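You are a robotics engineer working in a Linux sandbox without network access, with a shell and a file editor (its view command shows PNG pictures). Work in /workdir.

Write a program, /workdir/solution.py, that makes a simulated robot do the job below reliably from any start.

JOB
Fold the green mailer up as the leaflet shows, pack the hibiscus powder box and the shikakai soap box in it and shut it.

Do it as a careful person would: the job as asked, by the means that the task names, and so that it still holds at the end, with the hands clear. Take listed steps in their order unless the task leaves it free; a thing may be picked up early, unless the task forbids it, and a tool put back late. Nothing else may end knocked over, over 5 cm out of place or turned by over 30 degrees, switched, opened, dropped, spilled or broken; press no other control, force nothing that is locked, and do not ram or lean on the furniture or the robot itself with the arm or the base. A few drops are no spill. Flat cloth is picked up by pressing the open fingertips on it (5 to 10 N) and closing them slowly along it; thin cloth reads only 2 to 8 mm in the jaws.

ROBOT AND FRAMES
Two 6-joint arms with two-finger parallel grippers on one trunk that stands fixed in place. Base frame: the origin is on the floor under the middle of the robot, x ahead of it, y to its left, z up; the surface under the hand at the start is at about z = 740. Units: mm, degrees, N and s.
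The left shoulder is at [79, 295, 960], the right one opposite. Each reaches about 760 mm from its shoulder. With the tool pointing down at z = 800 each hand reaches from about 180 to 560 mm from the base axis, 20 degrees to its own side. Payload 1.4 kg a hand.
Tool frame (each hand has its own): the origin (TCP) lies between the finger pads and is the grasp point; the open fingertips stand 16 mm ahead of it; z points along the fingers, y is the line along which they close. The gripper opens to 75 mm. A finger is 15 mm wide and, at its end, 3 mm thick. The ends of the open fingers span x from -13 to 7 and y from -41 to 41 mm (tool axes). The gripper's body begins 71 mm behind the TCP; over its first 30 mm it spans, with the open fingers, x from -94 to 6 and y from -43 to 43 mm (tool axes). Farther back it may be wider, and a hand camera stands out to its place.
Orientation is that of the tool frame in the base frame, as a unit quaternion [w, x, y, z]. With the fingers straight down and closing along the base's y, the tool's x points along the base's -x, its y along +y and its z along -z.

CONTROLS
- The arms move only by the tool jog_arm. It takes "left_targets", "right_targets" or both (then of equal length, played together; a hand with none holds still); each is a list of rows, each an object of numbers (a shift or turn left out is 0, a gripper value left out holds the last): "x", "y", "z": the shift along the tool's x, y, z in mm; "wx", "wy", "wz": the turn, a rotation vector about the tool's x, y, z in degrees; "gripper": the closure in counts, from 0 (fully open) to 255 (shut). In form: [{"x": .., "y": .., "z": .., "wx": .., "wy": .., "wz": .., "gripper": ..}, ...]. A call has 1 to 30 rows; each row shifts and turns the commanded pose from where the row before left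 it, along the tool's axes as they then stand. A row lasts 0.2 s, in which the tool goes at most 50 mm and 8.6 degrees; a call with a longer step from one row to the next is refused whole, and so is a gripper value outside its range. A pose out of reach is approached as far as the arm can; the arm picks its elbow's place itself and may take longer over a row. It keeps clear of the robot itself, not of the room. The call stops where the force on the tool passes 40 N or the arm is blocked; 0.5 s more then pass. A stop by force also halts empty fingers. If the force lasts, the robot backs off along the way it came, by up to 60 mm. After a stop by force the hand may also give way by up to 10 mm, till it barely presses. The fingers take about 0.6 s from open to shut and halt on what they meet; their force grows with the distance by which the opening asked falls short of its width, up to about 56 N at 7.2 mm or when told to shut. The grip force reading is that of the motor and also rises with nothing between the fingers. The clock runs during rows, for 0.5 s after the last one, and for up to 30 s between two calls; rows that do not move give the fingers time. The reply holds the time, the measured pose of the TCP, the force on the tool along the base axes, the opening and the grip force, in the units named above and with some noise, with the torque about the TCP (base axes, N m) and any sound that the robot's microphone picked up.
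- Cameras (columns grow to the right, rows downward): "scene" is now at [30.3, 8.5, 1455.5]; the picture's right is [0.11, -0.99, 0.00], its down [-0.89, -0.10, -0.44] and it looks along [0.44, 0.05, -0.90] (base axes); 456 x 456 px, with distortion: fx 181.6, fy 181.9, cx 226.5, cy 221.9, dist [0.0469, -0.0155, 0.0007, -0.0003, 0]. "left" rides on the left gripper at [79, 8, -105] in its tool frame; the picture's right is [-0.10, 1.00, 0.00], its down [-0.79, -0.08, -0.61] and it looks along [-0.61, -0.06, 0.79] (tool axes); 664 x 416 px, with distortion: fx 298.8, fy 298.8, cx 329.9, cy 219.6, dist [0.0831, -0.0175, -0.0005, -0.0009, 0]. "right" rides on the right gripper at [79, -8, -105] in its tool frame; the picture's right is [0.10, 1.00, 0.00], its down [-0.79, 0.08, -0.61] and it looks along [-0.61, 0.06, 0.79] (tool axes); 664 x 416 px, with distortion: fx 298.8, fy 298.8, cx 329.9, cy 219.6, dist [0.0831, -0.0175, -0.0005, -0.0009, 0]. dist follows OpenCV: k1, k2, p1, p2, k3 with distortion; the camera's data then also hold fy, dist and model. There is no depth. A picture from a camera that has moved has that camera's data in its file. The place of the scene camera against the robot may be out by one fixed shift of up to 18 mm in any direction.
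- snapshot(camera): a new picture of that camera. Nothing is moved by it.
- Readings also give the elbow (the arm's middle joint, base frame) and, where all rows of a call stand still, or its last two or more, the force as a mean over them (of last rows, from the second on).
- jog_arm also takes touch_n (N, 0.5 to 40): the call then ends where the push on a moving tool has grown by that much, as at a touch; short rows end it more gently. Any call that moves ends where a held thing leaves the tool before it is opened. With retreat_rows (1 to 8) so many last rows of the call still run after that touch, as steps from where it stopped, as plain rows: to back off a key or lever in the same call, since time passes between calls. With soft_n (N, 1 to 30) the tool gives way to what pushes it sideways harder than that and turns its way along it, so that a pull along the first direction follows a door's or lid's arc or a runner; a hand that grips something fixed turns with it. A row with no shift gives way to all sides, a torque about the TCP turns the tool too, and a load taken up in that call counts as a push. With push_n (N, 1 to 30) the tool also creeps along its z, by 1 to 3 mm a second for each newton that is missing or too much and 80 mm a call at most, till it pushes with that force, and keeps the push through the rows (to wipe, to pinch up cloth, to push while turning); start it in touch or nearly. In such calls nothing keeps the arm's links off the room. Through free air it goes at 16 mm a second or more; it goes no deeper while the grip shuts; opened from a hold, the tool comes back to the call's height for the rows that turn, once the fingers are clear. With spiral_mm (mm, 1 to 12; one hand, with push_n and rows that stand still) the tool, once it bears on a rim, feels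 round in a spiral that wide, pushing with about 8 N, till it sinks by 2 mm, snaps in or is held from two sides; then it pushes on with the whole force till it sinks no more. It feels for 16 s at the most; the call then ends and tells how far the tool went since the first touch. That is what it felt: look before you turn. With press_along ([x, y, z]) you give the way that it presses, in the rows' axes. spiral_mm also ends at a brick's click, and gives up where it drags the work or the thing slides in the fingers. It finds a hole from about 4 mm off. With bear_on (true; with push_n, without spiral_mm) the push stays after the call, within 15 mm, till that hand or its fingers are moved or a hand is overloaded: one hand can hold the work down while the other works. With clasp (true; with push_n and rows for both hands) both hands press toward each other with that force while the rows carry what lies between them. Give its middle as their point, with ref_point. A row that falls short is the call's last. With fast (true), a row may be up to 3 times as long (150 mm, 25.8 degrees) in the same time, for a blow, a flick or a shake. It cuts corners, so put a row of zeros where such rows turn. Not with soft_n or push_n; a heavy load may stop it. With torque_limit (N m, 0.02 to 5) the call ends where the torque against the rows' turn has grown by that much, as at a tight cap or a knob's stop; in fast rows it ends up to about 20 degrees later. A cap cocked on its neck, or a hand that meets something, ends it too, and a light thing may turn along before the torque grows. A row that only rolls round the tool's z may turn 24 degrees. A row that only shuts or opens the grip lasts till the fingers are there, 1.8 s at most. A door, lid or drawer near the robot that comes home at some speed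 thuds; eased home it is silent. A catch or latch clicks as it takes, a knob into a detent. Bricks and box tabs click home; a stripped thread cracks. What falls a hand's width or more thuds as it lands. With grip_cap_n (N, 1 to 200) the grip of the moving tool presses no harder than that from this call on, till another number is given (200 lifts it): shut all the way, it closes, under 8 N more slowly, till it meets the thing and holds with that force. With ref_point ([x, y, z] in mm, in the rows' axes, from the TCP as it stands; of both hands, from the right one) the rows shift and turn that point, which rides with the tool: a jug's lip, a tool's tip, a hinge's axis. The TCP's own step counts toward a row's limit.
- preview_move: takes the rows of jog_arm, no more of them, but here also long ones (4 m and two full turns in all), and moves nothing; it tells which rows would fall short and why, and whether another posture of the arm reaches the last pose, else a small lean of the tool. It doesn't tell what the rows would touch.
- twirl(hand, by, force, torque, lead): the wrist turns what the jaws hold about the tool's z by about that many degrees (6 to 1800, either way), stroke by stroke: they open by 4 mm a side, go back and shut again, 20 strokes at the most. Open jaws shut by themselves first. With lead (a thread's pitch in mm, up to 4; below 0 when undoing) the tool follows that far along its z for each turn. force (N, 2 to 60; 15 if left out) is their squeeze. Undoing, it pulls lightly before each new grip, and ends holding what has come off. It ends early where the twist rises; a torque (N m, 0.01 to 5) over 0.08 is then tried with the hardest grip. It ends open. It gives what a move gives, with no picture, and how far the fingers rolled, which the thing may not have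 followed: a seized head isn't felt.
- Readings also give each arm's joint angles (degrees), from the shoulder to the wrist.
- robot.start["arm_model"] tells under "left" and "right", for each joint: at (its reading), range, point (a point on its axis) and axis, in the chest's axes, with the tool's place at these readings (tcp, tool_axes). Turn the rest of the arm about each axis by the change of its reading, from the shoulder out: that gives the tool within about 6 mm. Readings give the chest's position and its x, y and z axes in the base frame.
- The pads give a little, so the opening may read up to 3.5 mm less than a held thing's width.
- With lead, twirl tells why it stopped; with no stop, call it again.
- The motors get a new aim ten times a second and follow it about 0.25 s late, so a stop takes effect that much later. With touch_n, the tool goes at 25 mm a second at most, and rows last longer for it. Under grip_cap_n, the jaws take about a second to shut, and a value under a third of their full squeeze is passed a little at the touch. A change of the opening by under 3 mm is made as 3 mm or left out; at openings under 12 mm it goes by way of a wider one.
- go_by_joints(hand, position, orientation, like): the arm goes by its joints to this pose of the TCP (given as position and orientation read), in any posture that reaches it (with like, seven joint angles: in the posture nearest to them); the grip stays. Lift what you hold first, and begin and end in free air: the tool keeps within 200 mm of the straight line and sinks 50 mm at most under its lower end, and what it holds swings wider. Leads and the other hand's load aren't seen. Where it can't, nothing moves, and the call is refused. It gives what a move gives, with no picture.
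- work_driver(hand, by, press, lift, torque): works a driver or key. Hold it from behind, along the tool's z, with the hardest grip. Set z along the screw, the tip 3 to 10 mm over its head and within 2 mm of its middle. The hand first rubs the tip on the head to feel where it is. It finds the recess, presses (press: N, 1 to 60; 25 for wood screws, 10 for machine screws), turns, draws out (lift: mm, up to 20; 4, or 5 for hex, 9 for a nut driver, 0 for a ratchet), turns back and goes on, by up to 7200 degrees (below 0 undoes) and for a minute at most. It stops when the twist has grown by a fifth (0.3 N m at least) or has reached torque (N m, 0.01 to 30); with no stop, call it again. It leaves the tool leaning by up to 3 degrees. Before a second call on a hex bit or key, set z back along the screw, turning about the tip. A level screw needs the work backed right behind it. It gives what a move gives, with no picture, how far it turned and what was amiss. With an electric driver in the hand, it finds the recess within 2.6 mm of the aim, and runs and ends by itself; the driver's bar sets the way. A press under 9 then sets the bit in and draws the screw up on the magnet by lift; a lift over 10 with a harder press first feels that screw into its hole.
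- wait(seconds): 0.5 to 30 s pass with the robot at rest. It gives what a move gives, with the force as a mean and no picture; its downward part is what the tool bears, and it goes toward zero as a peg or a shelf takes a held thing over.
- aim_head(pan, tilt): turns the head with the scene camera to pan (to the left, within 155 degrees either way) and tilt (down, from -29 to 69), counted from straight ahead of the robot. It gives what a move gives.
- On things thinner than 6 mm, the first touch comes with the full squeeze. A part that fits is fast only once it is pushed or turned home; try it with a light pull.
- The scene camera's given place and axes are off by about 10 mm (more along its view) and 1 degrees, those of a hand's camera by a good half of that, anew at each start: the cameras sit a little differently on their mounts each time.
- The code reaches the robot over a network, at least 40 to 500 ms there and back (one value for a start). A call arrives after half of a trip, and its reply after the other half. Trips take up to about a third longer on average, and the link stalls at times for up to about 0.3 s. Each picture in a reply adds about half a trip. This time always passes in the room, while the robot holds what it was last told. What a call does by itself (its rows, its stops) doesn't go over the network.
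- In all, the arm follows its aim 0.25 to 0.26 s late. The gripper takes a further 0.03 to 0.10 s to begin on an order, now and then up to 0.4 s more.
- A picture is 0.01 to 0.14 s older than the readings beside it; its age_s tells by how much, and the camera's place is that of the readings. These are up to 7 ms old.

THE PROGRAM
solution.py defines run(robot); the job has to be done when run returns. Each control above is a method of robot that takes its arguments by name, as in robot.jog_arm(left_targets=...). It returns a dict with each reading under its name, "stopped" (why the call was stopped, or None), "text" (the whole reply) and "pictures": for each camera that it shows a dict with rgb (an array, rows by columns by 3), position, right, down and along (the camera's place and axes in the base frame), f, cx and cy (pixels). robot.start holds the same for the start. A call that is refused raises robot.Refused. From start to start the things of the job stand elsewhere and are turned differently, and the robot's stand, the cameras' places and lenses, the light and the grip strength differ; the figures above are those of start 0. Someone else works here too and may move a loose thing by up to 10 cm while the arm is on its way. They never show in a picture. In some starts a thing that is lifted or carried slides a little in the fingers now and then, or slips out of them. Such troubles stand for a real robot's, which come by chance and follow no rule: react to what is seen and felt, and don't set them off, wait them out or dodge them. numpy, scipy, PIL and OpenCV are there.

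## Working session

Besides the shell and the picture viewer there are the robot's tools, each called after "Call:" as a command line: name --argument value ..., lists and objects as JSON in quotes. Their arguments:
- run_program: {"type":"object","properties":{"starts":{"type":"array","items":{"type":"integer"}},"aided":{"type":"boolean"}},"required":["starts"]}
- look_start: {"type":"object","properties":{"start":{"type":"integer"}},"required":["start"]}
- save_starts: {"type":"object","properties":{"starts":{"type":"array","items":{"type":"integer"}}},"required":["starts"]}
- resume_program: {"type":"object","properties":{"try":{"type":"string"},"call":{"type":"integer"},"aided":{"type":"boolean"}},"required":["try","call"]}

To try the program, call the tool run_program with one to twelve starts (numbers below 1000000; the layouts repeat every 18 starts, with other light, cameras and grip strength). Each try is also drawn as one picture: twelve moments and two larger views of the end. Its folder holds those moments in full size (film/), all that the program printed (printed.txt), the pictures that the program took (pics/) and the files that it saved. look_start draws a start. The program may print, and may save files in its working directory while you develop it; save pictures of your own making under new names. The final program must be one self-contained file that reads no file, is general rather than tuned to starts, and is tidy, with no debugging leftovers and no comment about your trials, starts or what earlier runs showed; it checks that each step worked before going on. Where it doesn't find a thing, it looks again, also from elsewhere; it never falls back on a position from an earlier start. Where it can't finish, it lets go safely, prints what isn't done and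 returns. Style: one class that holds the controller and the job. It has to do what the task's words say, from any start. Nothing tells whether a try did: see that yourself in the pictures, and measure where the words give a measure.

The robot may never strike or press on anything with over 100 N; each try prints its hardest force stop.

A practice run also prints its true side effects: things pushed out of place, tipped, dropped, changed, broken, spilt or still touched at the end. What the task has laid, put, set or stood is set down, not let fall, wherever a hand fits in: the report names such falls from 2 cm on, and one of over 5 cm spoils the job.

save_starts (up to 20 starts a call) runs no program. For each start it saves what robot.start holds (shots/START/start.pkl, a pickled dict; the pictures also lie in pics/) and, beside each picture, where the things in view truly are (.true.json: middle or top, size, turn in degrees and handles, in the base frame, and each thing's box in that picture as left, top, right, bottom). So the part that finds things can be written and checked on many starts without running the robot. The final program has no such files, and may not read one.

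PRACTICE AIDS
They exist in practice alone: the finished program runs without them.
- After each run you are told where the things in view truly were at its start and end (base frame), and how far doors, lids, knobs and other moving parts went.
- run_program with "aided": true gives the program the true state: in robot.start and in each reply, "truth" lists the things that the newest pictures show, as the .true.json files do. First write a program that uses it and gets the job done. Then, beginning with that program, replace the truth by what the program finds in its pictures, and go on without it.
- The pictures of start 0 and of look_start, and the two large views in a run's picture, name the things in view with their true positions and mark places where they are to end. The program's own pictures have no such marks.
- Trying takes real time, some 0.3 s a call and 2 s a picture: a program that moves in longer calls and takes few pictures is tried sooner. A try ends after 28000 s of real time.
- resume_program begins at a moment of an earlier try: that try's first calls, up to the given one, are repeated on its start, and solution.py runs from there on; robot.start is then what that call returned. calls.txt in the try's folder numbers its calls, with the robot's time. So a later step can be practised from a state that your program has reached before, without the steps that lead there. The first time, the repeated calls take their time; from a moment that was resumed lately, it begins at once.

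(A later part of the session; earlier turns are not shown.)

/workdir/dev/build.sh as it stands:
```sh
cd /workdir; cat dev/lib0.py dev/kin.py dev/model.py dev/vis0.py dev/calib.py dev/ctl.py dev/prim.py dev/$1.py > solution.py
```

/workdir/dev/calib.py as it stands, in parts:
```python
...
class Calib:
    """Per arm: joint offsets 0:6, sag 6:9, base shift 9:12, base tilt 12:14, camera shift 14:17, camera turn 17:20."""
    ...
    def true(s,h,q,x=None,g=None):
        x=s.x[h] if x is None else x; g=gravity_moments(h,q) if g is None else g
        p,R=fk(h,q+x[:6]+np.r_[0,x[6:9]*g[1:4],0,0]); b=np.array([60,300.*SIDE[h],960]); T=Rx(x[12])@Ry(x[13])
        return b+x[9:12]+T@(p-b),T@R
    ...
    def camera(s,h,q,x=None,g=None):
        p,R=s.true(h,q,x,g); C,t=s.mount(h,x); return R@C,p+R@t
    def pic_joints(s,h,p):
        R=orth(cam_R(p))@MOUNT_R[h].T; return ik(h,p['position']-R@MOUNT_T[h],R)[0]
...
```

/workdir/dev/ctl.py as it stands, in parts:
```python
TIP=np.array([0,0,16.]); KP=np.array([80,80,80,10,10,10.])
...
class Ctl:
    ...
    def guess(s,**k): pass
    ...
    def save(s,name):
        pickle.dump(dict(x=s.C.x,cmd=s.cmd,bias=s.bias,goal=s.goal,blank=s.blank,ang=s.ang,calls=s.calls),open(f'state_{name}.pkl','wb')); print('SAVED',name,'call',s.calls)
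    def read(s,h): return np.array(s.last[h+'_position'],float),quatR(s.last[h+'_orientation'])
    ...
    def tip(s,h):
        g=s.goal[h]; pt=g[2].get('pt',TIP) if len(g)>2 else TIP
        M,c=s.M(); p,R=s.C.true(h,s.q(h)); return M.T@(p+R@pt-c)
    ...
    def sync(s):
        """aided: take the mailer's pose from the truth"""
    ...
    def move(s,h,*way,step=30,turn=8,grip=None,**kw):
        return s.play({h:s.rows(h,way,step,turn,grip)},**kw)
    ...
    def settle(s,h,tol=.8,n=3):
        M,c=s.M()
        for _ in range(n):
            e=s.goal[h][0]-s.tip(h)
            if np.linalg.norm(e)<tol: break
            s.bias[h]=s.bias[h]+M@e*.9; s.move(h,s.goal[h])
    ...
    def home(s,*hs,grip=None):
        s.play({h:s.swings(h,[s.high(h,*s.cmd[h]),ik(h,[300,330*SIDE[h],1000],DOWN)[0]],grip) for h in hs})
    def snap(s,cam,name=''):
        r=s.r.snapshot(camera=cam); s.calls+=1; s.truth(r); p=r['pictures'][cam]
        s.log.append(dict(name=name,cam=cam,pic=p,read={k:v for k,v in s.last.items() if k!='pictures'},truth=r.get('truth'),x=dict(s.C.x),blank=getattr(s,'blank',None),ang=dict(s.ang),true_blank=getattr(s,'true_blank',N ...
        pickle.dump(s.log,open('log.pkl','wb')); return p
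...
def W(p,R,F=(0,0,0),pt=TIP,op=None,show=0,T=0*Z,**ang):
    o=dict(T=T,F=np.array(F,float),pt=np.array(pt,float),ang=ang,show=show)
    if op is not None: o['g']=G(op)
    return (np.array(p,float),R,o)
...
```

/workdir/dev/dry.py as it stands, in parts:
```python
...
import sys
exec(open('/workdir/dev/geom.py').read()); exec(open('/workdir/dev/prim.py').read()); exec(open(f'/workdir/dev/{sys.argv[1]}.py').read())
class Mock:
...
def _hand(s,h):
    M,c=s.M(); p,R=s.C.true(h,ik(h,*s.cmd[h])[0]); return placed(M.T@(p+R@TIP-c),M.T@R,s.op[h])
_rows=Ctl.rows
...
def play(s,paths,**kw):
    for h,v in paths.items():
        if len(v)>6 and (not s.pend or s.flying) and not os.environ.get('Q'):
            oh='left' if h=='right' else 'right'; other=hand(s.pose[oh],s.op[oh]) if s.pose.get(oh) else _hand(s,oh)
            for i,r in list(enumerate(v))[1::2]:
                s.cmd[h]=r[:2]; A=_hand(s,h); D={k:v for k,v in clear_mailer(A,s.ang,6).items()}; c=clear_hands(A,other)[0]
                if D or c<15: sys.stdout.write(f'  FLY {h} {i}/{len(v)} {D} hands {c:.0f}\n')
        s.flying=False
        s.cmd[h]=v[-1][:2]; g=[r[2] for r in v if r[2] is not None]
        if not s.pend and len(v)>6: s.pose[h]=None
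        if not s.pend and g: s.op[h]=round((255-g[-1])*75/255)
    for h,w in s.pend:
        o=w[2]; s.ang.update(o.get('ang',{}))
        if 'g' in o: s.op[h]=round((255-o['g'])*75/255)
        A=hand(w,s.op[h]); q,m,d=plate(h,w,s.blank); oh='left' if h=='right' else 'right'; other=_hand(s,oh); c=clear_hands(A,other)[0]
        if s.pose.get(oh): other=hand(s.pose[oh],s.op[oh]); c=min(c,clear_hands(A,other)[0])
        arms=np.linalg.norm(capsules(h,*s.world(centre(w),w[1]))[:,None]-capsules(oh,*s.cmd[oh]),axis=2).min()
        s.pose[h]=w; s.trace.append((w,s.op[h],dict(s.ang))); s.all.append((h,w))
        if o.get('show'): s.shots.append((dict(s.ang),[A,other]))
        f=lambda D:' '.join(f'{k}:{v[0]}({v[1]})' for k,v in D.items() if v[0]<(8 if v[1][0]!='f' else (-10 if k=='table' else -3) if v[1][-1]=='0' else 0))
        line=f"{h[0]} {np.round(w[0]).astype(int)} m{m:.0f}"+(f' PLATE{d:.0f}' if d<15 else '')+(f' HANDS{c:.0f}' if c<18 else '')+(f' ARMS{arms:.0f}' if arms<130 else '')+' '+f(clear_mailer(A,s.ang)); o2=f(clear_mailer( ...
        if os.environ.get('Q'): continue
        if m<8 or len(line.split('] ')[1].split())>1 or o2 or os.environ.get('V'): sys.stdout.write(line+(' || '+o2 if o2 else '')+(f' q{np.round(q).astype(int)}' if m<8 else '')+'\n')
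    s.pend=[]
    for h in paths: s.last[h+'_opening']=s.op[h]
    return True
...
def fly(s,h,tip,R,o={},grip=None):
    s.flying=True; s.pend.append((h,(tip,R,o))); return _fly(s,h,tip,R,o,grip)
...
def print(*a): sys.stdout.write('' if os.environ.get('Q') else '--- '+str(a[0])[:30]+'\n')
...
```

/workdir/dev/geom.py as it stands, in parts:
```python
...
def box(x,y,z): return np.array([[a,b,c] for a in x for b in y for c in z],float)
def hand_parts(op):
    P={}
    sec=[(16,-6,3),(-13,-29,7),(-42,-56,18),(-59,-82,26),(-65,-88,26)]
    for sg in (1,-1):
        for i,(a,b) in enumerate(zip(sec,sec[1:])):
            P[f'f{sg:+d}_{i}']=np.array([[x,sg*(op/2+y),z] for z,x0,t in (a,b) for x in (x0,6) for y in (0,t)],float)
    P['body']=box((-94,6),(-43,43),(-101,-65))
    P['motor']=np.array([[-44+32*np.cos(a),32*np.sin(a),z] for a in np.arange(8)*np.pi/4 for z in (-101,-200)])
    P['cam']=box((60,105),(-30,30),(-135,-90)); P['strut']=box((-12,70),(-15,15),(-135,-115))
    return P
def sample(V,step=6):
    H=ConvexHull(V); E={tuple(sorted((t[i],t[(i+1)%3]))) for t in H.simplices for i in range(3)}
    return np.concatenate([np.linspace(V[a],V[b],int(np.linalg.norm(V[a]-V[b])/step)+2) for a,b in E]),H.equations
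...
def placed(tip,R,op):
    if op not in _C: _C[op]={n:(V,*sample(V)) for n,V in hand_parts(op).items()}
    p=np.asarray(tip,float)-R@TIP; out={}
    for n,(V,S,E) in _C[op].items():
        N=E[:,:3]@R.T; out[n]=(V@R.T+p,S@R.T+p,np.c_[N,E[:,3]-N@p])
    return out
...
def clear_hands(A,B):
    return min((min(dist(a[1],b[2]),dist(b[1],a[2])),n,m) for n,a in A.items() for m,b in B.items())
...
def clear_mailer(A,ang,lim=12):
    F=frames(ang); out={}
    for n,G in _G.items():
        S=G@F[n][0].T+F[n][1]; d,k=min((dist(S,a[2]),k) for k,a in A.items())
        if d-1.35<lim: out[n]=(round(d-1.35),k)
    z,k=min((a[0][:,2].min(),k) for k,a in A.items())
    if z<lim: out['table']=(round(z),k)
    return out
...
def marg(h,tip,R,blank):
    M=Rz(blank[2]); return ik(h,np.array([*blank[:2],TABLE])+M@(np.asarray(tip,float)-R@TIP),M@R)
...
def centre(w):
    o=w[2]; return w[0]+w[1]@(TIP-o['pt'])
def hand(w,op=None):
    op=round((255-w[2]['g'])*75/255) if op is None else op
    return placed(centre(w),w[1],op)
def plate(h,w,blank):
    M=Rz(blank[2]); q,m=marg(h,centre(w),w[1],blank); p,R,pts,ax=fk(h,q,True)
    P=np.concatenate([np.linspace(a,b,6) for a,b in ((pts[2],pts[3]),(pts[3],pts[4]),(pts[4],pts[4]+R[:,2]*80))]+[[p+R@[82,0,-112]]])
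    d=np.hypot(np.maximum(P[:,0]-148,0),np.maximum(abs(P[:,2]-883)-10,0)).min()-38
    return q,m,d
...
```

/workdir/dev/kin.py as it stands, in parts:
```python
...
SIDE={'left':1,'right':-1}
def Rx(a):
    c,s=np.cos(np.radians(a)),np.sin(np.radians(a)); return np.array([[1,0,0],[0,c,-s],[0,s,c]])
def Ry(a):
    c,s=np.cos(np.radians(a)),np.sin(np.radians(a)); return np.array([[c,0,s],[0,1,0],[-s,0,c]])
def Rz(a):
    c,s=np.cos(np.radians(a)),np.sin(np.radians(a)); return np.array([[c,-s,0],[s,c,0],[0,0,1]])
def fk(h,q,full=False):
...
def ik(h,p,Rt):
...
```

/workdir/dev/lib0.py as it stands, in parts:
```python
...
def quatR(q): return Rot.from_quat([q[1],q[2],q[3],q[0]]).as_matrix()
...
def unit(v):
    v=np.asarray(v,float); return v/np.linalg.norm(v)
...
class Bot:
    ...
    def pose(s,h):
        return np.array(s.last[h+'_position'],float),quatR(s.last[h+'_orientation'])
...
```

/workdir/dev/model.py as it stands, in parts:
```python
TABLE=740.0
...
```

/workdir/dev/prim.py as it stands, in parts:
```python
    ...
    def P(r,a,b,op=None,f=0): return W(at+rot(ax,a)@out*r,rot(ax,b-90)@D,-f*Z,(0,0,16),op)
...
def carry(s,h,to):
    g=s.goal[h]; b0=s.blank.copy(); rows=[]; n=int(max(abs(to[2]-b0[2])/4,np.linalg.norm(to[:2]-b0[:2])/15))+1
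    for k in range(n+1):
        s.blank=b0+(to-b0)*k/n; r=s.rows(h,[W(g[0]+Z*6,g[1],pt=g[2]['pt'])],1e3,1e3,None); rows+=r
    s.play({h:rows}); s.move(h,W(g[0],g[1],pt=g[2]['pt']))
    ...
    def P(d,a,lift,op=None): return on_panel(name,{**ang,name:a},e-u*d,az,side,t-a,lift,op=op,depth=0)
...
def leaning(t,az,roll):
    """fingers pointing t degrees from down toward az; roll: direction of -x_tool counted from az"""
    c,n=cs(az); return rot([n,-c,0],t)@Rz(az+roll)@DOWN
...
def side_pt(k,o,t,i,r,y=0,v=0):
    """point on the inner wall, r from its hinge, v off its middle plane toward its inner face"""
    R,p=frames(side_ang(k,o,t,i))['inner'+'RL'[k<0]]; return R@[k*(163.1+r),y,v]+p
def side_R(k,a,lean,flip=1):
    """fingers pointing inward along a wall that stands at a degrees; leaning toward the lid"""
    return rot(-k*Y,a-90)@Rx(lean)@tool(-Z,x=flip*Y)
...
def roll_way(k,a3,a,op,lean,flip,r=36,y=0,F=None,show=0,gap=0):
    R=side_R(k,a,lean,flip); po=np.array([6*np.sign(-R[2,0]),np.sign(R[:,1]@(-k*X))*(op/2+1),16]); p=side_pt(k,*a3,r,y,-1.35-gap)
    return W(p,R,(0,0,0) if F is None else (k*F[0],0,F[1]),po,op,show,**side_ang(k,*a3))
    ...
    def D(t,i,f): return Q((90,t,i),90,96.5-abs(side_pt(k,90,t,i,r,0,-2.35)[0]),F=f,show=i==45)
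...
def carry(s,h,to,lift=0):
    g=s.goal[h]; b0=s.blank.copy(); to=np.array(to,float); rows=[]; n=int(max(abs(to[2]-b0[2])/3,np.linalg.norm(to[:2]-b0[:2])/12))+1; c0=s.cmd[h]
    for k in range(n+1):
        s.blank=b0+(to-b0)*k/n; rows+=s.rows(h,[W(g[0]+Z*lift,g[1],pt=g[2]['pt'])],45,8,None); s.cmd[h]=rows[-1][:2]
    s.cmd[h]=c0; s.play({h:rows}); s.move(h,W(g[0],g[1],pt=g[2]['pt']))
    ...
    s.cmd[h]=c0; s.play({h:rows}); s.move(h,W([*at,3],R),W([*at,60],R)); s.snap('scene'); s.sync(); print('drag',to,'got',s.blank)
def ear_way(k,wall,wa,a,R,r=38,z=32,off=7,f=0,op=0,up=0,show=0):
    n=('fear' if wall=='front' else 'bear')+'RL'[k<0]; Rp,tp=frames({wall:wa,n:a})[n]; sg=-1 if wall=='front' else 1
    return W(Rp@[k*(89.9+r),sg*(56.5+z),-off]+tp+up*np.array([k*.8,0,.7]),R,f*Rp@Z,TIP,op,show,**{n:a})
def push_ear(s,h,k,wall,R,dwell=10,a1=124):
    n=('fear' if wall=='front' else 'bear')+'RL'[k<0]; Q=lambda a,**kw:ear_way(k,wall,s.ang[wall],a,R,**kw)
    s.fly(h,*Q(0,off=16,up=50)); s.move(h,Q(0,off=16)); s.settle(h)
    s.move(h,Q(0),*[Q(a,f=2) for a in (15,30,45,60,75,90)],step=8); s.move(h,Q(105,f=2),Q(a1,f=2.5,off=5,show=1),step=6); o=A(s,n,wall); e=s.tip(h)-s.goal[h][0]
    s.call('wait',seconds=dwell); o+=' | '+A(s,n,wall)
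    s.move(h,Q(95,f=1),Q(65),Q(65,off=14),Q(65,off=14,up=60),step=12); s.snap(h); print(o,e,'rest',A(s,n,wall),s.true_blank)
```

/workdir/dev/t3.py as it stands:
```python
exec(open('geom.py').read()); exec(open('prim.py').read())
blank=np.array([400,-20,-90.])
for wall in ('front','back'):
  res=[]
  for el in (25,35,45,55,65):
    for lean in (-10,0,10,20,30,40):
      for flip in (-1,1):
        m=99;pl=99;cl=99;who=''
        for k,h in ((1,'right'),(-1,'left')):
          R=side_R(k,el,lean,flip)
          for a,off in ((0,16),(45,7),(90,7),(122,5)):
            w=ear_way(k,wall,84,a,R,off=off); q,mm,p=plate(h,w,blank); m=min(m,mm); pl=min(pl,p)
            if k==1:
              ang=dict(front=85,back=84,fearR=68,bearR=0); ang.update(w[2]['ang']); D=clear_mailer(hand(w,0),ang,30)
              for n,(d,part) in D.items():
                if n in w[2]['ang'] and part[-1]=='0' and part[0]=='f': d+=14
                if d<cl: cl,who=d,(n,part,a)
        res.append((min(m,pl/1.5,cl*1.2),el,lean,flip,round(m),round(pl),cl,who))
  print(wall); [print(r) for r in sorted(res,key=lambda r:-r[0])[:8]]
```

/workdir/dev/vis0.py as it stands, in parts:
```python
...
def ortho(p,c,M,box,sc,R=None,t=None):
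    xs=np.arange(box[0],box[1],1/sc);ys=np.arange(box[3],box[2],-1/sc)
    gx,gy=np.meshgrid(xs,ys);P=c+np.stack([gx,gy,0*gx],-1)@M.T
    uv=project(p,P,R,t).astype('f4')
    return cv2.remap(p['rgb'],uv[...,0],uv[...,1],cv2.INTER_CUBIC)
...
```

Call:
resume_program --try "033_start13" --call 52 --aided true

```text
start 13: the program ran to its end; ended at 132 s after 26 calls; force stops 0; side effects: none; picture: runs/059_start13/film.png
truly, at the start (base frame, mm): green mailer middle [409.0, -35.0, 741.0], turned -80.0 degrees; hibiscus powder box middle [502.0, 205.0, 749.0], turned 17.0 degrees; green mailer inside top [413.0, -35.0, 743.0], turned -80.0 degrees; shikakai soap box middle [372.0, 252.0, 749.0], turned -177.0 degrees; green mailer left inner wall middle [376.0, 156.0, 741.0], turned to 0.0 degrees (shut 90.0, open 0.0); green mailer left wall top middle [382.0, 122.0, 741.0], turned to 0.0 degrees (shut 90.0, open 0.0); green mailer left outer wall middle [388.0, 88.0, 741.0], turned to -0.0 degrees (shut 90.0, open 0.0); green mailer left front ear middle [304.0, 63.0, 741.0], turned to -0.0 degrees (shut 90.0, open 0.0); folded uniform shorts middle [378.0, -617.0, 763.0], turned -90.0 degrees; green mailer left back ear middle [475.0, 93.0, 741.0], turned to 0.0 degrees (shut 90.0, open 0.0); folded uniform shorts middle [366.0, -627.0, 747.0], turned -91.0 degrees; green mailer right inner wall middle [442.0, -227.0, 741.0], turned to 0.0 degrees (shut 90.0, open 0.0); green mailer left lid wing middle [563.0, 98.0, 741.0], turned to 0.0 degrees (shut 90.0, open 0.0); green mailer front wall middle [323.0, -50.0, 741.0], turned to 0.0 degrees (shut 90.0, open 0.0); green mailer right front ear middle [343.0, -163.0, 741.0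], turned to -0.0 degrees (shut 90.0, open 0.0); green mailer right wall top middle [436.0, -193.0, 741.0], turned to 0.0 degrees (shut 90.0, open 0.0)
truly, at the end (base frame, mm): green mailer middle [386.0, -20.0, 742.0], turned -90.0 degrees; hibiscus powder box middle [502.0, 205.0, 749.0], turned 17.0 degrees; green mailer inside top [390.0, -20.0, 743.0], turned -90.0 degrees; shikakai soap box middle [372.0, 252.0, 749.0], turned -177.0 degrees; green mailer left inner wall middle [385.0, 174.0, 741.0], turned to 0.1 degrees (shut 90.0, open 0.0); green mailer left wall top middle [385.0, 139.0, 742.0], turned to -0.1 degrees (shut 90.0, open 0.0); green mailer left outer wall middle [385.0, 105.0, 742.0], turned to 0.0 degrees (shut 90.0, open 0.0); green mailer left back ear middle [472.0, 95.0, 742.0], turned to 0.1 degrees (shut 90.0, open 0.0); green mailer left front ear middle [299.0, 94.0, 742.0], turned to 0.0 degrees (shut 90.0, open 0.0); green mailer left lid wing middle [560.0, 85.0, 742.0], turned to 0.0 degrees (shut 90.0, open 0.0); green mailer back wall middle [474.0, -20.0, 742.0], turned to -0.0 degrees (shut 90.0, open 0.0); green mailer lid middle [560.0, -20.0, 742.0], turned to 0.0 degrees (shut 90.0, open 0.0); green mailer front wall middle [298.0, -21.0, 742.0], turned to 0.1 degrees (shut 90.0, open 0.0); green mailer tuck flap middle [643.0, -20.0, 742.0], turned to 0.0 degrees (shut 90.0, open 0.0); green mailer right back ear middle [473.0, -135.0, 742.0], turned to 0.1 degrees (shut 90.0, open 0.0); green mailer right outer wall middle [386.0, -145.0, 742.0], turned to 0.0 degrees (shut 90.0, open 0.0)
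truly, parts that move: green mailer left inner wall turns from 90 (shut) to 0 (open) degrees: 0 at the start, 0 to 0.1 on the way, 0.1 at the end; green mailer left wall top turns from 90 (shut) to 0 (open) degrees: 0 at the start, -0.1 to 0 on the way, -0.1 at the end; green mailer left outer wall turns from 90 (shut) to 0 (open) degrees: -0 at the start, -0 to -0 on the way, 0 at the end; green mailer left front ear turns from 90 (shut) to 0 (open) degrees: -0 at the start, -0 to -0 on the way, 0 at the end; green mailer left back ear turns from 90 (shut) to 0 (open) degrees: 0 at the start, 0 to 0.1 on the way, 0.1 at the end; green mailer right inner wall turns from 90 (shut) to 0 (open) degrees: 0 at the start, 0 to 0 on the way, 0 at the end; green mailer left lid wing turns from 90 (shut) to 0 (open) degrees: 0 at the start, 0 to 0 on the way, 0 at the end; green mailer front wall turns from 90 (shut) to 0 (open) degrees: 0 at the start, 0 to 0.1 on the way, 0.1 at the end
33.211662367728195 (np.float64(62.68340262208629), array([ 30.1,   4.3, 103.5,  24.3,  64.7, -54.2]), 150)
33.211662367728195 (np.float64(60.769979176047514), array([ 49.2,  -8.2, 112.7,  27.2,  96.9,  -8.3]), 165)
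19.698737942487966 (np.float64(47.82795828472189), array([ 46.3,  21.7,  97.5,  -2.2,  83. , -70.2]), 120)
37.2658923141028 (np.float64(48.74193077005765), array([ 22.5,  -5.3, 111.4,  34. ,  52.5, -69.3]), 150)
36.10814166696393 (np.float64(59.66739470216563), array([ 54.8,  24.2,  99.4, -14.2,  97.2, -58.3]), 120)
```

```bash
cd /workdir/dev; cat > t4.py <<'E'
exec(open('geom.py').read())
L=[l for l in pickle.load(open('../runs/059_start13/log.pkl','rb')) if l['cam']=='right']
ims=[]
for l in L[:5]:
    C=Calib(); C.x=l['x']; p=l['pic']; R,t=C.camera('right',C.pic_joints('right',p)); rd=l['read']; h='left'
    q=ik(h,np.array(rd['left_position']),quatR(rd['left_orientation']))[0]; pt,Rt=C.true(h,q); q=ik(h,pt,Rt)[0]
    _,_,pts,ax=fk(h,q,True); Wp=pts[4]; a5=ax[4]; up=unit(pts[3]-Wp); side=np.cross(up,a5)
    n=unit(t-Wp); 
    M=np.array([a5,up,np.cross(a5,up)]).T if abs(n@side)>.7 else np.array([np.cross(up,n)/np.linalg.norm(np.cross(up,n)),up,n]).T
    im=ortho(p,Wp,M,(-200,120,-270,150),1.1,R,t).copy(); im=np.clip(im*1.8,0,255).astype('u1')
    for x in range(-200,121,40): cv2.line(im,(int((x+200)*1.1),0),(int((x+200)*1.1),600),(255,0,0) if x==0 else (255,255,0),1)
    for y in range(-240,151,40): cv2.line(im,(0,int((150-y)*1.1)),(600,int((150-y)*1.1)),(255,0,0) if y==0 else (255,255,0),1)
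    print(q,M.T@(t-Wp),M.T@a5); ims.append(im)
Image.fromarray(np.hstack(ims[:4])).save('../pics/a.png')
E
python3 t4.py
```

```text
[26.4 37.7 88.8 51.1 91.4 22.1] [108.2  40.4 260.8] [1. 0. 0.]
[26.5 37.7 88.8 51.  91.4 22.1] [-57.9  48.6 298.2] [ 1. -0. -0.]
[ 10.3  41.5  88.2  63.5  66.3 -37.5] [ 31.   72.6 251.3] [1. 0. 0.]
[39.3 33.2 96.9 47.6 91.4 35.1] [190.2  36.7 191.6] [ 1. -0.  0.]
[ 0.6 33.3 95.9 47.9 91.4 -3.3] [-41.3  24.6 281.5] [1. 0. 0.]
```

View /workdir/pics/a.png

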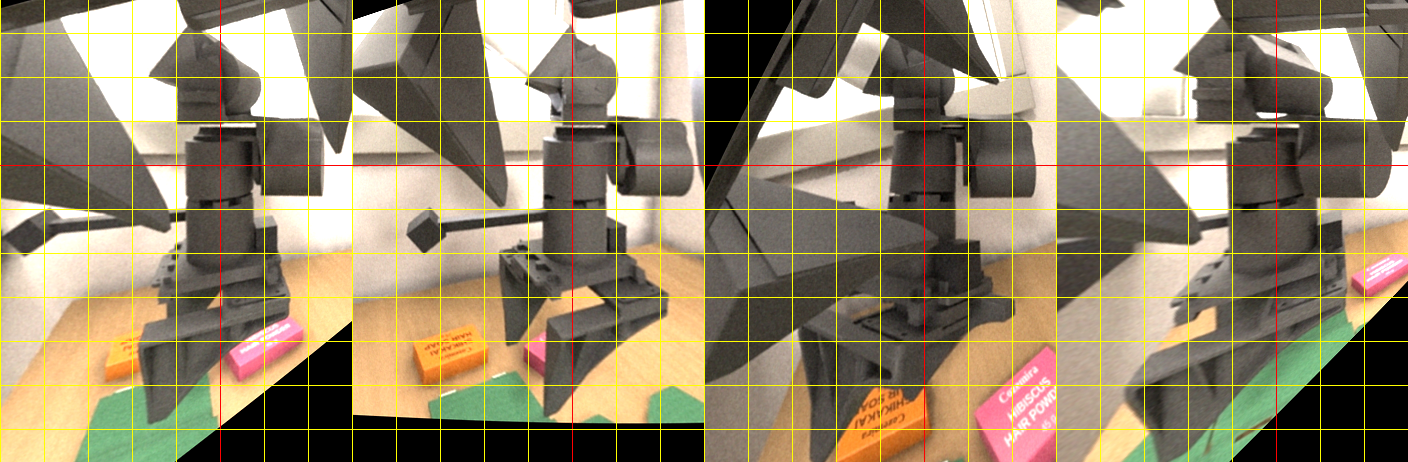

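```bash
cd /workdir/dev; python3 - <<'E'
s=open('geom.py').read()
s=s.replace("P['cam']=box((60,105),(-30,30),(-135,-90)); P['strut']=box((-12,70),(-15,15),(-135,-115))","P['cam']=box((66,100),(-25,25),(-130,-96)); P['strut']=box((-12,70),(-12,12),(-126,-110)); P['conn']=box((-98,-70),(-15,15),(-122,-80))")
s=s.replace("for z in (-101,-200)])","for z in (-101,-192)])")
s+='''
_ARM={'m5':np.array([[x,31*np.cos(a),31*np.sin(a)] for a in np.arange(10)*np.pi/5 for x in (35,92)]+[[x,y,42] for x in (35,92) for y in (-22,22)]),
 'm4':np.array([[37*np.cos(a),y,74+37*np.sin(a)] for a in np.arange(10)*np.pi/5 for y in (-40,40)])}
_ARM={n:(V,*sample(V,10)) for n,V in _ARM.items()}
_FORE=box((-10,215),(-32,32),(25,92)); _FORE=(_FORE,*sample(_FORE,15))
def arm_parts(h,tip,R,blank):
    M=Rz(blank[2]); c=np.array([*blank[:2],TABLE]); q,m=marg(h,tip,R,blank); _,_,pts,ax=fk(h,q,True); sg=SIDE[h]
    R3=Rz(-sg*q[0])@Ry(q[1]+q[2]-90); R4=R3@Ry(q[3]-90); out={}
    for n,(V,S,E),Q,p in [(n,v,R4,pts[4]) for n,v in _ARM.items()]+[('fore',_FORE,R3,pts[2])]:
        Q=M.T@Q; p=M.T@(p-c); N=E[:,:3]@Q.T; out[n]=(V@Q.T+p,S@Q.T+p,np.c_[N,E[:,3]-N@p])
    return out
def whole(h,w,op,blank): return {**hand(w,op),**arm_parts(h,centre(w),w[1],blank)}
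'''
open('geom.py','w').write(s)
s=open('dry.py').read()
s=s.replace("return placed(M.T@(p+R@TIP-c),M.T@R,s.op[h])","return whole(h,W(M.T@(p+R@TIP-c),M.T@R),s.op[h],s.blank)")
s=s.replace("hand(s.pose[oh],s.op[oh])","whole(oh,s.pose[oh],s.op[oh],s.blank)").replace("A=hand(w,s.op[h])","A=whole(h,w,s.op[h],s.blank)")
s=s.replace("+(f' ARMS{arms:.0f}' if arms<130 else '')","").replace("v[1][0]!='f'","v[1][:2] not in ('f+','f-')")
open('dry.py','w').write(s)
E
cat > t5.py <<'E'
exec(open('geom.py').read()); exec(open('prim.py').read())
blank=np.array([400,-20,-90.]); ang=dict(front=85,back=84,fearR=68,bearR=68,fearL=68,bearL=68)
work=[whole('right',W(side_pt(1,*a,42),side_R(1,sum(a),30,-1)),3,blank) for a in ((90,8,22),)]+[whole('right',roll_way(1,(90,90,45),90,50,28,-1),50,blank),whole('right',W([89.9,0,28],side_R(1,90,28,-1)),10,blank)]
for w in work: print(clear_mailer(w,ang,25))
res=[]
for x in (-45,-62):
 for y in (0,15,30):
  for t in (10,18,25,32):
   for lean in (0,10,18,26):
    for roll in (0,45,90,135,180):
      R=Rx(lean)@leaning(t,0,roll); w=W([x,y,2.7],R); q,m,pl=plate('left',w,blank)
      if m<8: continue
      A_=whole('left',w,0,blank); D=clear_mailer(A_,ang,30); D.pop('base',0); D.pop('table',0); c=min(D.items(),key=lambda v:v[1][0]) if D else ('',(30,''))
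      if c[1][0]<3: continue
      hc=[round(clear_hands(A_,b)[0]) for b in work]
      res.append((min(c[1][0]*1.5,min(hc)),x,y,t,lean,roll,round(m),c,hc))
for r in sorted(res,key=lambda r:-r[0])[:12]: print(r)
E
time python3 t5.py
```

```text
{'lid': (23, 'body'), 'tuck': (18, 'f+1_2')}
{'lid': (14, 'f+1_2'), 'tuck': (12, 'f+1_2'), 'bearR': (0, 'f-1_0'), 'fearR': (4, 'f-1_0'), 'wingR': (15, 'body')}
{'base': (17, 'f+1_0'), 'lid': (14, 'f+1_2'), 'tuck': (17, 'f+1_2'), 'outerR': (16, 'f+1_0'), 'bearR': (7, 'f-1_0'), 'fearR': (0, 'f-1_1'), 'wingR': (14, 'f+1_2')}
(-18, -45, 15, 25, 26, 45, 57, ('front', (4, 'body')), [-18, 18, 21])
(-18, -62, 0, 25, 18, 45, 59, ('lid', (3, 'body')), [-18, 29, 30])
(-19, -45, 15, 25, 18, 0, 60, ('fearL', (3, 'body')), [-19, 17, 19])
(-20, -45, 15, 25, 10, 0, 65, ('tuck', (3, 'm5')), [-20, 14, 19])
(-21, -45, 0, 25, 10, 0, 64, ('fearL', (5, 'body')), [-21, 15, 19])
(-21, -45, 15, 32, 26, 45, 53, ('lid', (3, 'body')), [-21, 24, 31])
(-21, -45, 30, 18, 18, 0, 66, ('lid', (12, 'body')), [-21, 9, 5])
(-21, -45, 30, 25, 18, 0, 63, ('fearL', (7, 'body')), [-21, 14, 19])
(-21, -62, 15, 10, 26, 45, 65, ('lid', (3, 'body')), [-21, 14, 10])
(-22, -45, 15, 18, 26, 45, 62, ('front', (4, 'body')), [-22, 11, 15])
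(-24, -45, 15, 18, 18, 0, 65, ('front', (10, 'body')), [-24, 9, 9])
(-24, -45, 30, 18, 26, 0, 61, ('fearL', (9, 'body')), [-24, 10, 13])
real	0m4.907s
user	0m5.029s
sys	0m0.040s
```

```bash
cd /workdir; sed -n 8,32p runs/058_start13/trace.txt | cut -c1-200
```

```text
167 l g-62,0,3 e-4,-1,0 F1,0,16 op0.0/0 r* g128,-75,32 e-2,-1,3 F3,-1,4 op0.0/42 mv5,-10,0,3,0 fearR=7 front=87
168 l g-62,0,3 e-4,-1,0 F0,1,17 op0.0/0 r* g128,-75,32 e-2,-2,-1 F1,0,2 op0.0/41 mv5,-10,0,3,0 fearR=6 front=88
169 l g-62,0,3 e-4,-1,0 F1,0,17 op0.0/0 r* g128,-75,32 e-1,-1,-1 F-0,-1,-1 op0.0/42 mv5,-10,0,3,0 fearR=7
170 l g-62,0,3 e-4,-1,0 F0,0,15 op0.0/0 r* g128,-75,32 e-0,-1,-1 F-1,-2,0 op0.0/42 mv5,-10,0,3,0 
171 l g-62,0,3 e-6,3,0 F-0,1,17 op0.0/0 r* g97,-20,35 e1,-17,-2 F4,-1,2 op0.0/41 mv4,3,2,10,1 fearR=18 topR=3 outerR=-4 outerL=1 front=108
172 l g-62,0,3 e-13,5,0 F-2,-1,18 op0.0/0 r* g73,-14,21 e-2,-8,6 F3,-0,2 op0.0/41 mv-6,14,2,16,1 fearR=10 front=119
174 l g-62,0,3 e-13,5,0 F-1,0,16 op0.0/0 r* g167,-16,57 e2,2,-5 F-1,0,-1 op0.0/42 mv-6,15,0,16,0 fearR=7 topR=1 outerR=0 front=86
176 l g-62,0,3 e-13,5,0 F-1,-1,18 op0.0/0 r* g168,81,63 e-4,1,2 F0,0,2 op0.0/42 mv-6,15,0,16,0 
177 l g-62,0,3 e-13,6,0 F1,0,17 op0.0/0 r* g128,81,28 e-4,-1,0 F1,2,0 op0.0/41 mv-6,15,0,16,0 
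178 l g-62,0,3 e-13,5,0 F-2,-1,17 op0.0/0 r* g128,81,28 e-1,-0,0 F-1,-1,-1 op0.0/42 mv-6,15,0,16,0 
179 l g-62,0,3 e-13,6,0 F0,1,17 op0.0/0 r* g128,81,28 e0,-0,-0 F-1,-0,0 op0.0/42 mv-6,15,0,16,0 
180 l g-62,0,3 e-13,6,0 F0,1,17 op0.0/0 r* g97,29,42 e-2,-4,-0 F0,-0,-1 op0.0/42 mv-6,15,0,16,0 
181 l g-62,0,3 e-13,5,0 F0,-1,16 op0.0/0 r* g73,32,41 e-0,3,3 F1,1,-2 op0.0/41 mv-6,15,0,16,0 
183 l g-62,0,3 e-13,5,0 F-0,0,16 op0.0/0 r* g167,38,82 e1,-1,-5 F-0,0,-2 op0.0/41 mv-6,15,0,16,0 fearR=5
185 l g-62,0,3 e-13,5,0 F-2,0,17 op0.0/0 mv-6,15,0,16,0 
186 l* g-102,0,93 e-1,-4,-2 F0,-0,-2 op0.0/0 mv-5,14,0,16,0 
187  mv-5,14,0,16,0 
189 r* g62,0,73 e-2,-0,1 F-0,0,1 op0.0/42 mv0,-0,0,-0,0 
190 r* g62,0,15 e-3,-0,1 F-0,3,1 op0.0/42 mv0,-0,0,-0,0 
191 r* g62,0,15 e-0,-0,-1 F0,-1,0 op0.0/41 mv0,-0,0,-0,0 
192 r* g62,0,15 e-0,-0,-0 F-0,-2,0 op0.0/42 mv0,-0,0,-0,0 
193 r* g62,0,3 e1,-1,-1 F-1,2,19 op0.0/41 mv0,-0,0,-0,0 
194 l* g-168,-75,67 e0,1,2 F-1,1,5 op0.0/0 r g62,0,3 e1,-1,-1 F0,1,20 op0.0/41 mv0,-0,0,-0,0 
195 l* g-128,-75,32 e-40,1,37 F-1,3,5 op0.0/0 r g62,0,3 e1,-1,-1 F-0,0,19 op0.0/41 mv0,-0,0,-0,0 
196 l* g-128,-75,32 e-40,1,37 F-1,2,6 op0.0/0 r g62,0,3 e1,-1,-1 F-0,-0,18 op0.0/42 mv0,-0,0,-0,0 
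```

```bash
cd /workdir/dev; cat >> prim.py <<'E'
def hold_front(s,h,k,f=15,t=35,x=-42,a=89):
    R=Rx(90-a)@leaning(t,90-90*k,0); P=lambda z,op=None,f=0,a=a:W([k*x,-56.5-z*np.cos(np.radians(a)),z],R,-f*Z,TIP,op)
    a0=s.ang['front']; s.fly(h,*P(110,30,a=a0)); s.move(h,P(75,a=a0)); s.settle(h); s.move(h,P(36,a=a0),step=10)
    s.move(h,P(36,0),P(36),P(36),P(36),grip_cap_n=200); z=s.tip(h)[2]; s.move(h,P(z,f=f/2),P(z,f=f),step=5); s.guess(front=a); return P
def free_front(s,h,P):
    s.move(h,P(36),P(36,30),P(36),P(36),P(115),step=20); s.home(h)
E
python3 - <<'E'
s=open('/workdir/dev/prim.py').read()
s=s.replace("def ear_way(k,wall,wa,a,R,r=38,z=32,off=7","def ear_way(k,wall,wa,a,R,r=43,z=11,off=7")
s=s.replace("Q=lambda a,**kw:ear_way(k,wall,s.ang[wall],a,R,**kw)","wa=s.ang[wall]; Q=lambda a,**kw:ear_way(k,wall,wa,a,R,**kw)")
s=s.replace("s.move(h,Q(0),*[Q(a,f=2) for a in (15,30,45,60,75,90)],step=8);","s.move(h,Q(0),*[Q(a,f=2) for a in (15,30)],step=8); s.move(h,*[Q(a,f=2) for a in (45,60)],step=8); s.move(h,*[Q(a,f=2) for a in (75,90)],step=8);")
s=s.replace("+tp+up*np.array([k*.8,0,.7])","+tp+up*np.array([k*.8,0,1.1])")
open('/workdir/dev/prim.py','w').write(s)
E
cat > e33.py <<'E'
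def run(robot):
    s=Ctl(robot,('057_start13','back')); s.ang['back']=83
    for k,h,o in ((1,'right','left'),(-1,'left','right')):
        P=hold_front(s,o,k)
        push_ear(s,h,k,'front',side_R(k,38,10,-1)); push_ear(s,h,k,'back',side_R(k,35,20,-1)); s.home(h); free_front(s,o,P); s.snap('scene'); s.sync()
    s.save('ears')
E
python3 dry.py e33 | cut -c1-150 | head -50
```

```text
l [-42 -57  36] m53 front:-6(f-1_1)
l [-42 -57  36] m53 front:-6(f-1_1)
l [-42 -57  36] m53 front:-6(f-1_1)
l [-42 -57  36] m53 front:-6(f-1_1)
l [-42 -57  36] m53 front:-6(f-1_1)
l [-42 -57  36] m53 front:-6(f-1_1)
r [173 -73  67] m31 PLATE11 
r [ 86 -13  13] m42 wingR:3(body)
r [ 93 -13  13] m42 wingR:6(body)
--- fearR=124 front=89 | fearR=124
r [86 15 18] m38 wingR:7(body)
r [70 20 17] m39 wingR:-4(body)
--- bearR=124 back=83 | bearR=124 
l [-86 -13  13] m41 wingL:1(body)
l [-70 -18  13] m42 wingL:5(body)
l [-93 -13  13] m40 wingL:6(body)
--- fearL=124 front=89 | fearL=124
l [-86  15  18] m43 wingL:7(body)
l [-70  20  17] m45 wingL:-4(body)
--- bearL=124 back=83 | bearL=124 
```

```bash
cd /workdir/dev; sed -i 's/D=clear_mailer(hand(w,0),ang,30)/D=clear_mailer(whole(h,w,0,blank),ang,30); D={n:(d+(8 if p[-1]=="0" and n in("table","base","outerR") else 0),p) for n,(d,p) in D.items()}/; s/for el in (25,35,45,55,65)/for el in (28,34,40,50,60)/; s/for lean in (-10,0,10,20,30,40)/for lean in (-10,0,10,17,24,31,40)/; s/\[:8\]/[:5]/' t3.py; python3 t3.py
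```

```text
front
(15.6, 34, 17, -1, 26, 54, 13, ('outerR', 'body', 122))
(15.6, 40, 24, -1, 20, 48, 13, ('fearR', 'f+1_0', 122))
(14.399999999999999, 34, 24, -1, 20, 53, 12, ('outerR', 'body', 122))
(14.399999999999999, 50, 24, -1, 20, 40, 12, ('front', 'f+1_1', 122))
(14.399999999999999, 60, 24, -1, 22, 34, 12, ('front', 'f+1_1', 122))
back
(4.8, 28, 17, -1, 29, 99, 4, ('innerR', 'body', 0))
(2.4, 28, 10, -1, 27, 99, 2, ('wingR', 'body', 122))
(0.0, 28, 24, -1, 33, 99, 0, ('fearR', 'f+1_1', 122))
(0.0, 34, 24, -1, 38, 99, 0, ('fearR', 'f+1_1', 122))
(-1.2, 28, 0, -1, 26, 99, -1, ('wingR', 'body', 122))
```

```bash
cd /workdir/dev; sed -i 's/fearR=68,bearR=0/fearR=0,bearR=68/' t3.py; python3 t3.py
```

```text
front
(13.2, 60, 24, -1, 22, 34, 11, ('bearR', 'f-1_1', 122))
(12.0, 34, 24, -1, 20, 53, 10, ('bearR', 'f+1_1', 122))
(12.0, 40, 24, -1, 20, 48, 10, ('bearR', 'f+1_1', 122))
(12.0, 50, 24, -1, 20, 40, 10, ('bearR', 'f+1_1', 122))
(8.4, 40, 31, -1, 14, 32, 7, ('front', 'f+1_1', 122))
back
(8.4, 40, 31, -1, 34, 99, 7, ('wingR', 'body', 122))
(8.4, 50, 31, -1, 36, 99, 7, ('wingR', 'body', 122))
(7.199999999999999, 34, 31, -1, 29, 99, 6, ('innerR', 'body', 0))
(4.8, 28, 17, -1, 29, 99, 4, ('innerR', 'body', 0))
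(4.8, 28, 24, -1, 33, 99, 4, ('innerR', 'body', 0))
```

```bash
cd /workdir/dev; sed -i "s/push_ear(s,h,k,'front',side_R(k,38,10,-1)); push_ear(s,h,k,'back',side_R(k,35,20,-1))/push_ear(s,h,k,'back',side_R(k,42,32,-1)); push_ear(s,h,k,'front',side_R(k,40,21,-1))/" e33.py; sed -i 's/+tp+up\*np.array(\[k\*.8,0,1.1\])/+tp+up*np.array([k*.5,0,1.2])/' prim.py; python3 dry.py e33 | cut -c1-150 | grep -v 'front:-6'; cd ..; sh dev/build.sh e33
```

```text
r [133  65  11] m38 bearR:-4(f+1_0)
--- bearR=124 back=83 | bearR=124 
r [158 -73  72] m17 PLATE-6 
--- fearR=124 front=89 | fearR=124
l [-133   65   11] m48 bearL:-4(f-1_0)
--- bearL=124 back=83 | bearL=124 
--- fearL=124 front=89 | fearL=124
```

```bash
cd /workdir/dev; python3 - <<'E'
s=open('/workdir/dev/prim.py').read()
s=s.replace("def hold_front(s,h,k,f=15,t=35,x=-42,a=89):","def hold_front(s,h,k,f=15,t=35,x=-42,a=89,to=None):")
s=s.replace("z=s.tip(h)[2]; s.move(h,P(z,f=f/2),P(z,f=f),step=5); s.guess(front=a); return P","z=s.tip(h)[2]\n    if to is not None: s.move(h,P(z)); carry(s,h,to,1)\n    s.move(h,P(z,f=f/2),P(z,f=f),step=5); s.guess(front=a); s.snap('scene'); s.sync(); return P")
open('/workdir/dev/prim.py','w').write(s)
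E
sed -i "s/P=hold_front(s,o,k)/P=hold_front(s,o,k,to=(415,-10,-90) if k>0 else None)/" e33.py;  python3 dry.py e33 | cut -c1-150 | grep -v 'front:-6'; cd ..; sh dev/build.sh e33
```

```text
r [133  65  11] m50 bearR:-4(f+1_0)
--- bearR=124 back=83 | bearR=124 
--- fearR=124 front=89 | fearR=124
  FLY left 11/14 {'wingL': (6, 'f-1_0')} hands 110
l [-133   65   11] m50 bearL:-4(f-1_0)
--- bearL=124 back=83 | bearL=124 
--- fearL=124 front=89 | fearL=124
```

Call:
resume_program --try "057_start13" --call 159 --aided true

```text
start 13: the program ran to its end; ended at 559 s after 75 calls; force stops 0; side effects: none; picture: runs/060_start13/film.png
truly, at the start (base frame, mm): green mailer middle [409.0, -35.0, 741.0], turned -80.0 degrees; hibiscus powder box middle [502.0, 205.0, 749.0], turned 17.0 degrees; green mailer inside top [413.0, -35.0, 743.0], turned -80.0 degrees; shikakai soap box middle [372.0, 252.0, 749.0], turned -177.0 degrees; green mailer left inner wall middle [376.0, 156.0, 741.0], turned to 0.0 degrees (shut 90.0, open 0.0); green mailer left wall top middle [382.0, 122.0, 741.0], turned to 0.0 degrees (shut 90.0, open 0.0); green mailer left outer wall middle [388.0, 88.0, 741.0], turned to -0.0 degrees (shut 90.0, open 0.0); green mailer left front ear middle [304.0, 63.0, 741.0], turned to -0.0 degrees (shut 90.0, open 0.0); folded uniform shorts middle [378.0, -617.0, 763.0], turned -90.0 degrees; green mailer left back ear middle [475.0, 93.0, 741.0], turned to 0.0 degrees (shut 90.0, open 0.0); folded uniform shorts middle [366.0, -627.0, 747.0], turned -91.0 degrees; green mailer right inner wall middle [442.0, -227.0, 741.0], turned to 0.0 degrees (shut 90.0, open 0.0); green mailer left lid wing middle [563.0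, 98.0, 741.0], turned to 0.0 degrees (shut 90.0, open 0.0); green mailer front wall middle [323.0, -50.0, 741.0], turned to 0.0 degrees (shut 90.0, open 0.0); green mailer right front ear middle [343.0, -163.0, 741.0], turned to -0.0 degrees (shut 90.0, open 0.0); green mailer right wall top middle [436.0, -193.0, 741.0], turned to 0.0 degrees (shut 90.0, open 0.0)
truly, at the end (base frame, mm): green mailer middle [411.0, -9.0, 741.0], turned -90.0 degrees; hibiscus powder box middle [512.0, 215.0, 749.0], turned 13.0 degrees; green mailer inside top [415.0, -9.0, 743.0], turned -90.0 degrees; shikakai soap box middle [372.0, 252.0, 749.0], turned -177.0 degrees; green mailer right inner wall middle [411.0, -203.0, 742.0], turned to 0.1 degrees (shut 90.0, open 0.0); green mailer left inner wall middle [410.0, 186.0, 742.0], turned to 0.3 degrees (shut 90.0, open 0.0); green mailer right wall top middle [411.0, -168.0, 742.0], turned to -0.0 degrees (shut 90.0, open 0.0); green mailer right front ear middle [377.0, -102.0, 773.0], turned to 83.3 degrees (shut 90.0, open 0.0); green mailer left wall top middle [410.0, 151.0, 742.0], turned to -0.2 degrees (shut 90.0, open 0.0); green mailer left front ear middle [376.0, 85.0, 773.0], turned to 80.3 degrees (shut 90.0, open 0.0); green mailer right outer wall middle [411.0, -134.0, 742.0], turned to 0.1 degrees (shut 90.0, open 0.0); green mailer right lid wing middle [523.0, -113.0, 846.0], turned to -1.6 degrees (shut 90.0, open 0.0); green mailer right back ear middle [460.0, -104.0, 780.0], turned to 76.1 degrees (shut 90.0, open 0.0); green mailer left outer wall middle [410.0, 116.0, 742.0], turned to 0.0 degrees (shut 90.0, open 0.0); green mailer left lid wing middle [522.0, 97.0, 846.0], turned to 0.2 degrees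 (shut 90.0, open 0.0); green mailer left back ear middle [460.0, 90.0, 779.0], turned to 70.6 degrees (shut 90.0, open 0.0)
truly, parts that move: green mailer left inner wall turns from 90 (shut) to 0 (open) degrees: 0 at the start, 0 to 0.4 on the way, 0.3 at the end; green mailer left wall top turns from 90 (shut) to 0 (open) degrees: 0 at the start, -0.3 to 0 on the way, -0.2 at the end; green mailer left outer wall turns from 90 (shut) to 0 (open) degrees: -0 at the start, -0 to 0.2 on the way, 0 at the end; green mailer left front ear turns from 90 (shut) to 0 (open) degrees: -0 at the start, -0.9 to 135.4 on the way, 80.3 at the end; green mailer left back ear turns from 90 (shut) to 0 (open) degrees: 0 at the start, -2.6 to 120.8 on the way, 70.6 at the end; green mailer right inner wall turns from 90 (shut) to 0 (open) degrees: 0 at the start, 0 to 0.1 on the way, 0.1 at the end; green mailer left lid wing turns from 90 (shut) to 0 (open) degrees: 0 at the start, 0 to 0.2 on the way, 0.2 at the end; green mailer front wall turns from 90 (shut) to 0 (open) degrees: 0 at the start, 0 to 89.3 on the way, 85.9 at the end
bearR=129 back=74 | bearR=129 back=74 [-10.3  -2.2   6. ] rest bearR=76 back=74 (414.0, -9.0, 742.0, -90.0, 0)
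fearR=140 front=89 | fearR=140 front=89 [-6.3 -6.7  3. ] rest fearR=83 front=89 (414.0, -9.0, 742.0, -90.0, 0)
bearL=121 back=57 | bearL=121 back=57 [ 9.  -9.  -2.7] rest bearL=71 back=62 (411.0, -9.0, 741.0, -90.0, 0)
fearL=135 front=89 | fearL=135 front=89 [ 3.4 -6.8  2.5] rest fearL=80 front=89 (411.0, -9.0, 741.0, -90.0, 0)
SAVED ears call 234
```

```bash
cd /workdir; cut -c1-200 runs/060_start13/trace.txt | sed 's/ op[0-9./]*//g' | grep -E "back=|bear|fear" | cut -c1-150
```

```text
160 l* g-42,-66,110 e1,1,3 F0,0,3 mv0,0,1,-0,0 fearR=-1 innerR=0 innerL=0 topR=0 outerR=0 topL=0 outerL=0 fearL=-1 front=85 bearR=-1 bearL=-1 wingL=0 
165 l* g-42,-57,36 e1,-1,-0 F-0,-2,2 mv0,0,1,-0,0 front=89 back=81
174 l g-42,-57,36 e-2,-0,-2 F-1,-1,16 r* g133,74,10 e2,1,-1 F2,-0,0 mv-0,0,0,0,0 bearR=3
175 l g-42,-57,36 e-2,-0,-2 F-1,-0,16 r* g133,74,10 e2,0,-1 F3,2,-0 mv-0,0,0,0,0 bearR=4
176 l g-42,-57,36 e-2,-0,-2 F-0,-1,17 r* g131,43,15 e-8,-13,-4 F0,2,-1 mv-0,0,1,0,0 bearR=50 back=86
177 l g-42,-57,36 e-2,-0,-2 F0,-1,16 r* g117,25,18 e-9,-15,-5 F0,1,-1 mv-0,0,1,0,0 bearR=71 back=82
178 l g-42,-57,36 e-2,-0,-2 F-1,-1,16 r* g97,16,19 e-9,-13,-4 F1,1,-3 mv-0,0,1,0,0 bearR=92 back=77
179 l g-42,-57,36 e-2,-0,-2 F0,-1,15 r* g70,20,18 e-10,-2,6 F1,1,2 mv-0,0,1,0,0 bearR=129 back=74
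181 l g-42,-57,36 e-2,-0,-3 F-0,-1,17 r* g151,26,89 e-6,-9,-4 F-1,-0,-2 mv-0,0,1,0,0 bearR=76
188 l g-42,-57,36 e-3,-0,-3 F-0,-1,15 r* g131,-41,13 e-0,8,5 F1,-1,1 mv-0,0,1,0,0 fearR=38
189 l g-42,-57,36 e-3,-0,-3 F0,-0,15 r* g117,-23,13 e-3,4,4 F1,-2,2 mv-0,0,1,0,0 fearR=62
190 l g-42,-57,36 e-3,-0,-3 F-1,-1,16 r* g97,-14,13 e-3,-1,4 F2,0,1 mv-0,0,1,0,0 fearR=91
191 l g-42,-57,36 e-3,-0,-3 F-1,-1,16 r* g70,-18,13 e-6,-7,3 F3,0,2 mv-0,0,1,0,0 fearR=140
193 l g-42,-57,36 e-2,-1,-3 F-2,-2,16 r* g151,-24,85 e-2,0,-2 F-1,0,-2 mv-0,0,1,0,0 fearR=83
209 l* g-133,75,8 e-3,5,2 F-2,1,1 r g42,-57,35 e3,-1,-3 F1,0,16 mv-0,0,0,-0,0 bearL=-3
210 l* g-133,75,8 e-3,4,2 F-1,0,2 r g42,-57,35 e3,-1,-3 F0,-0,16 mv-0,0,0,-0,0 bearL=-2
212 l* g-131,45,16 e11,-15,-7 F-1,3,-1 r g42,-57,35 e3,-1,-3 F-0,-2,17 mv1,-1,1,-0,0 bearL=51 back=84
213 l* g-117,27,21 e12,-15,-8 F-0,1,-3 r g42,-57,35 e3,-1,-3 F-1,0,17 mv1,-1,1,-0,0 bearL=74 back=76
214 l* g-97,18,23 e11,-12,-7 F-2,-0,-4 r g42,-57,35 e3,-1,-3 F-1,-0,16 mv1,-1,1,-0,0 bearL=93 back=69
215 l* g-70,22,22 e9,-9,-3 F-2,-0,-1 r g42,-57,35 e3,-1,-3 F0,-1,16 mv1,-1,1,-0,0 bearL=121 back=57
217 l* g-151,28,93 e9,-11,-8 F0,1,-3 r g42,-57,35 e3,-1,-3 F-0,-0,16 mv1,0,0,-0,0 bearL=71 back=62
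221 l* g-133,-73,12 e1,1,-1 F-1,0,2 r g42,-57,35 e3,-1,-3 F1,-1,16 mv1,0,0,-0,0 fearL=2
224 l* g-131,-41,13 e1,6,4 F-1,-2,1 r g42,-57,35 e3,-1,-3 F0,-1,16 mv1,0,0,-0,0 fearL=41
225 l* g-117,-23,13 e-0,4,4 F-2,-1,2 r g42,-57,35 e3,-1,-3 F0,0,16 mv1,0,0,-0,0 fearL=61
226 l* g-97,-14,13 e2,-2,3 F-2,-1,0 r g42,-57,35 e3,-1,-3 F-1,-1,17 mv1,0,0,-0,0 fearL=91
227 l* g-70,-18,13 e3,-7,3 F-1,2,2 r g42,-57,35 e3,-1,-3 F-1,0,16 mv1,0,0,-0,0 fearL=135
229 l* g-151,-24,85 e-1,-1,-2 F1,2,-0 r g42,-57,35 e3,-1,-3 F-0,-1,16 mv1,0,0,-0,0 fearL=80
```

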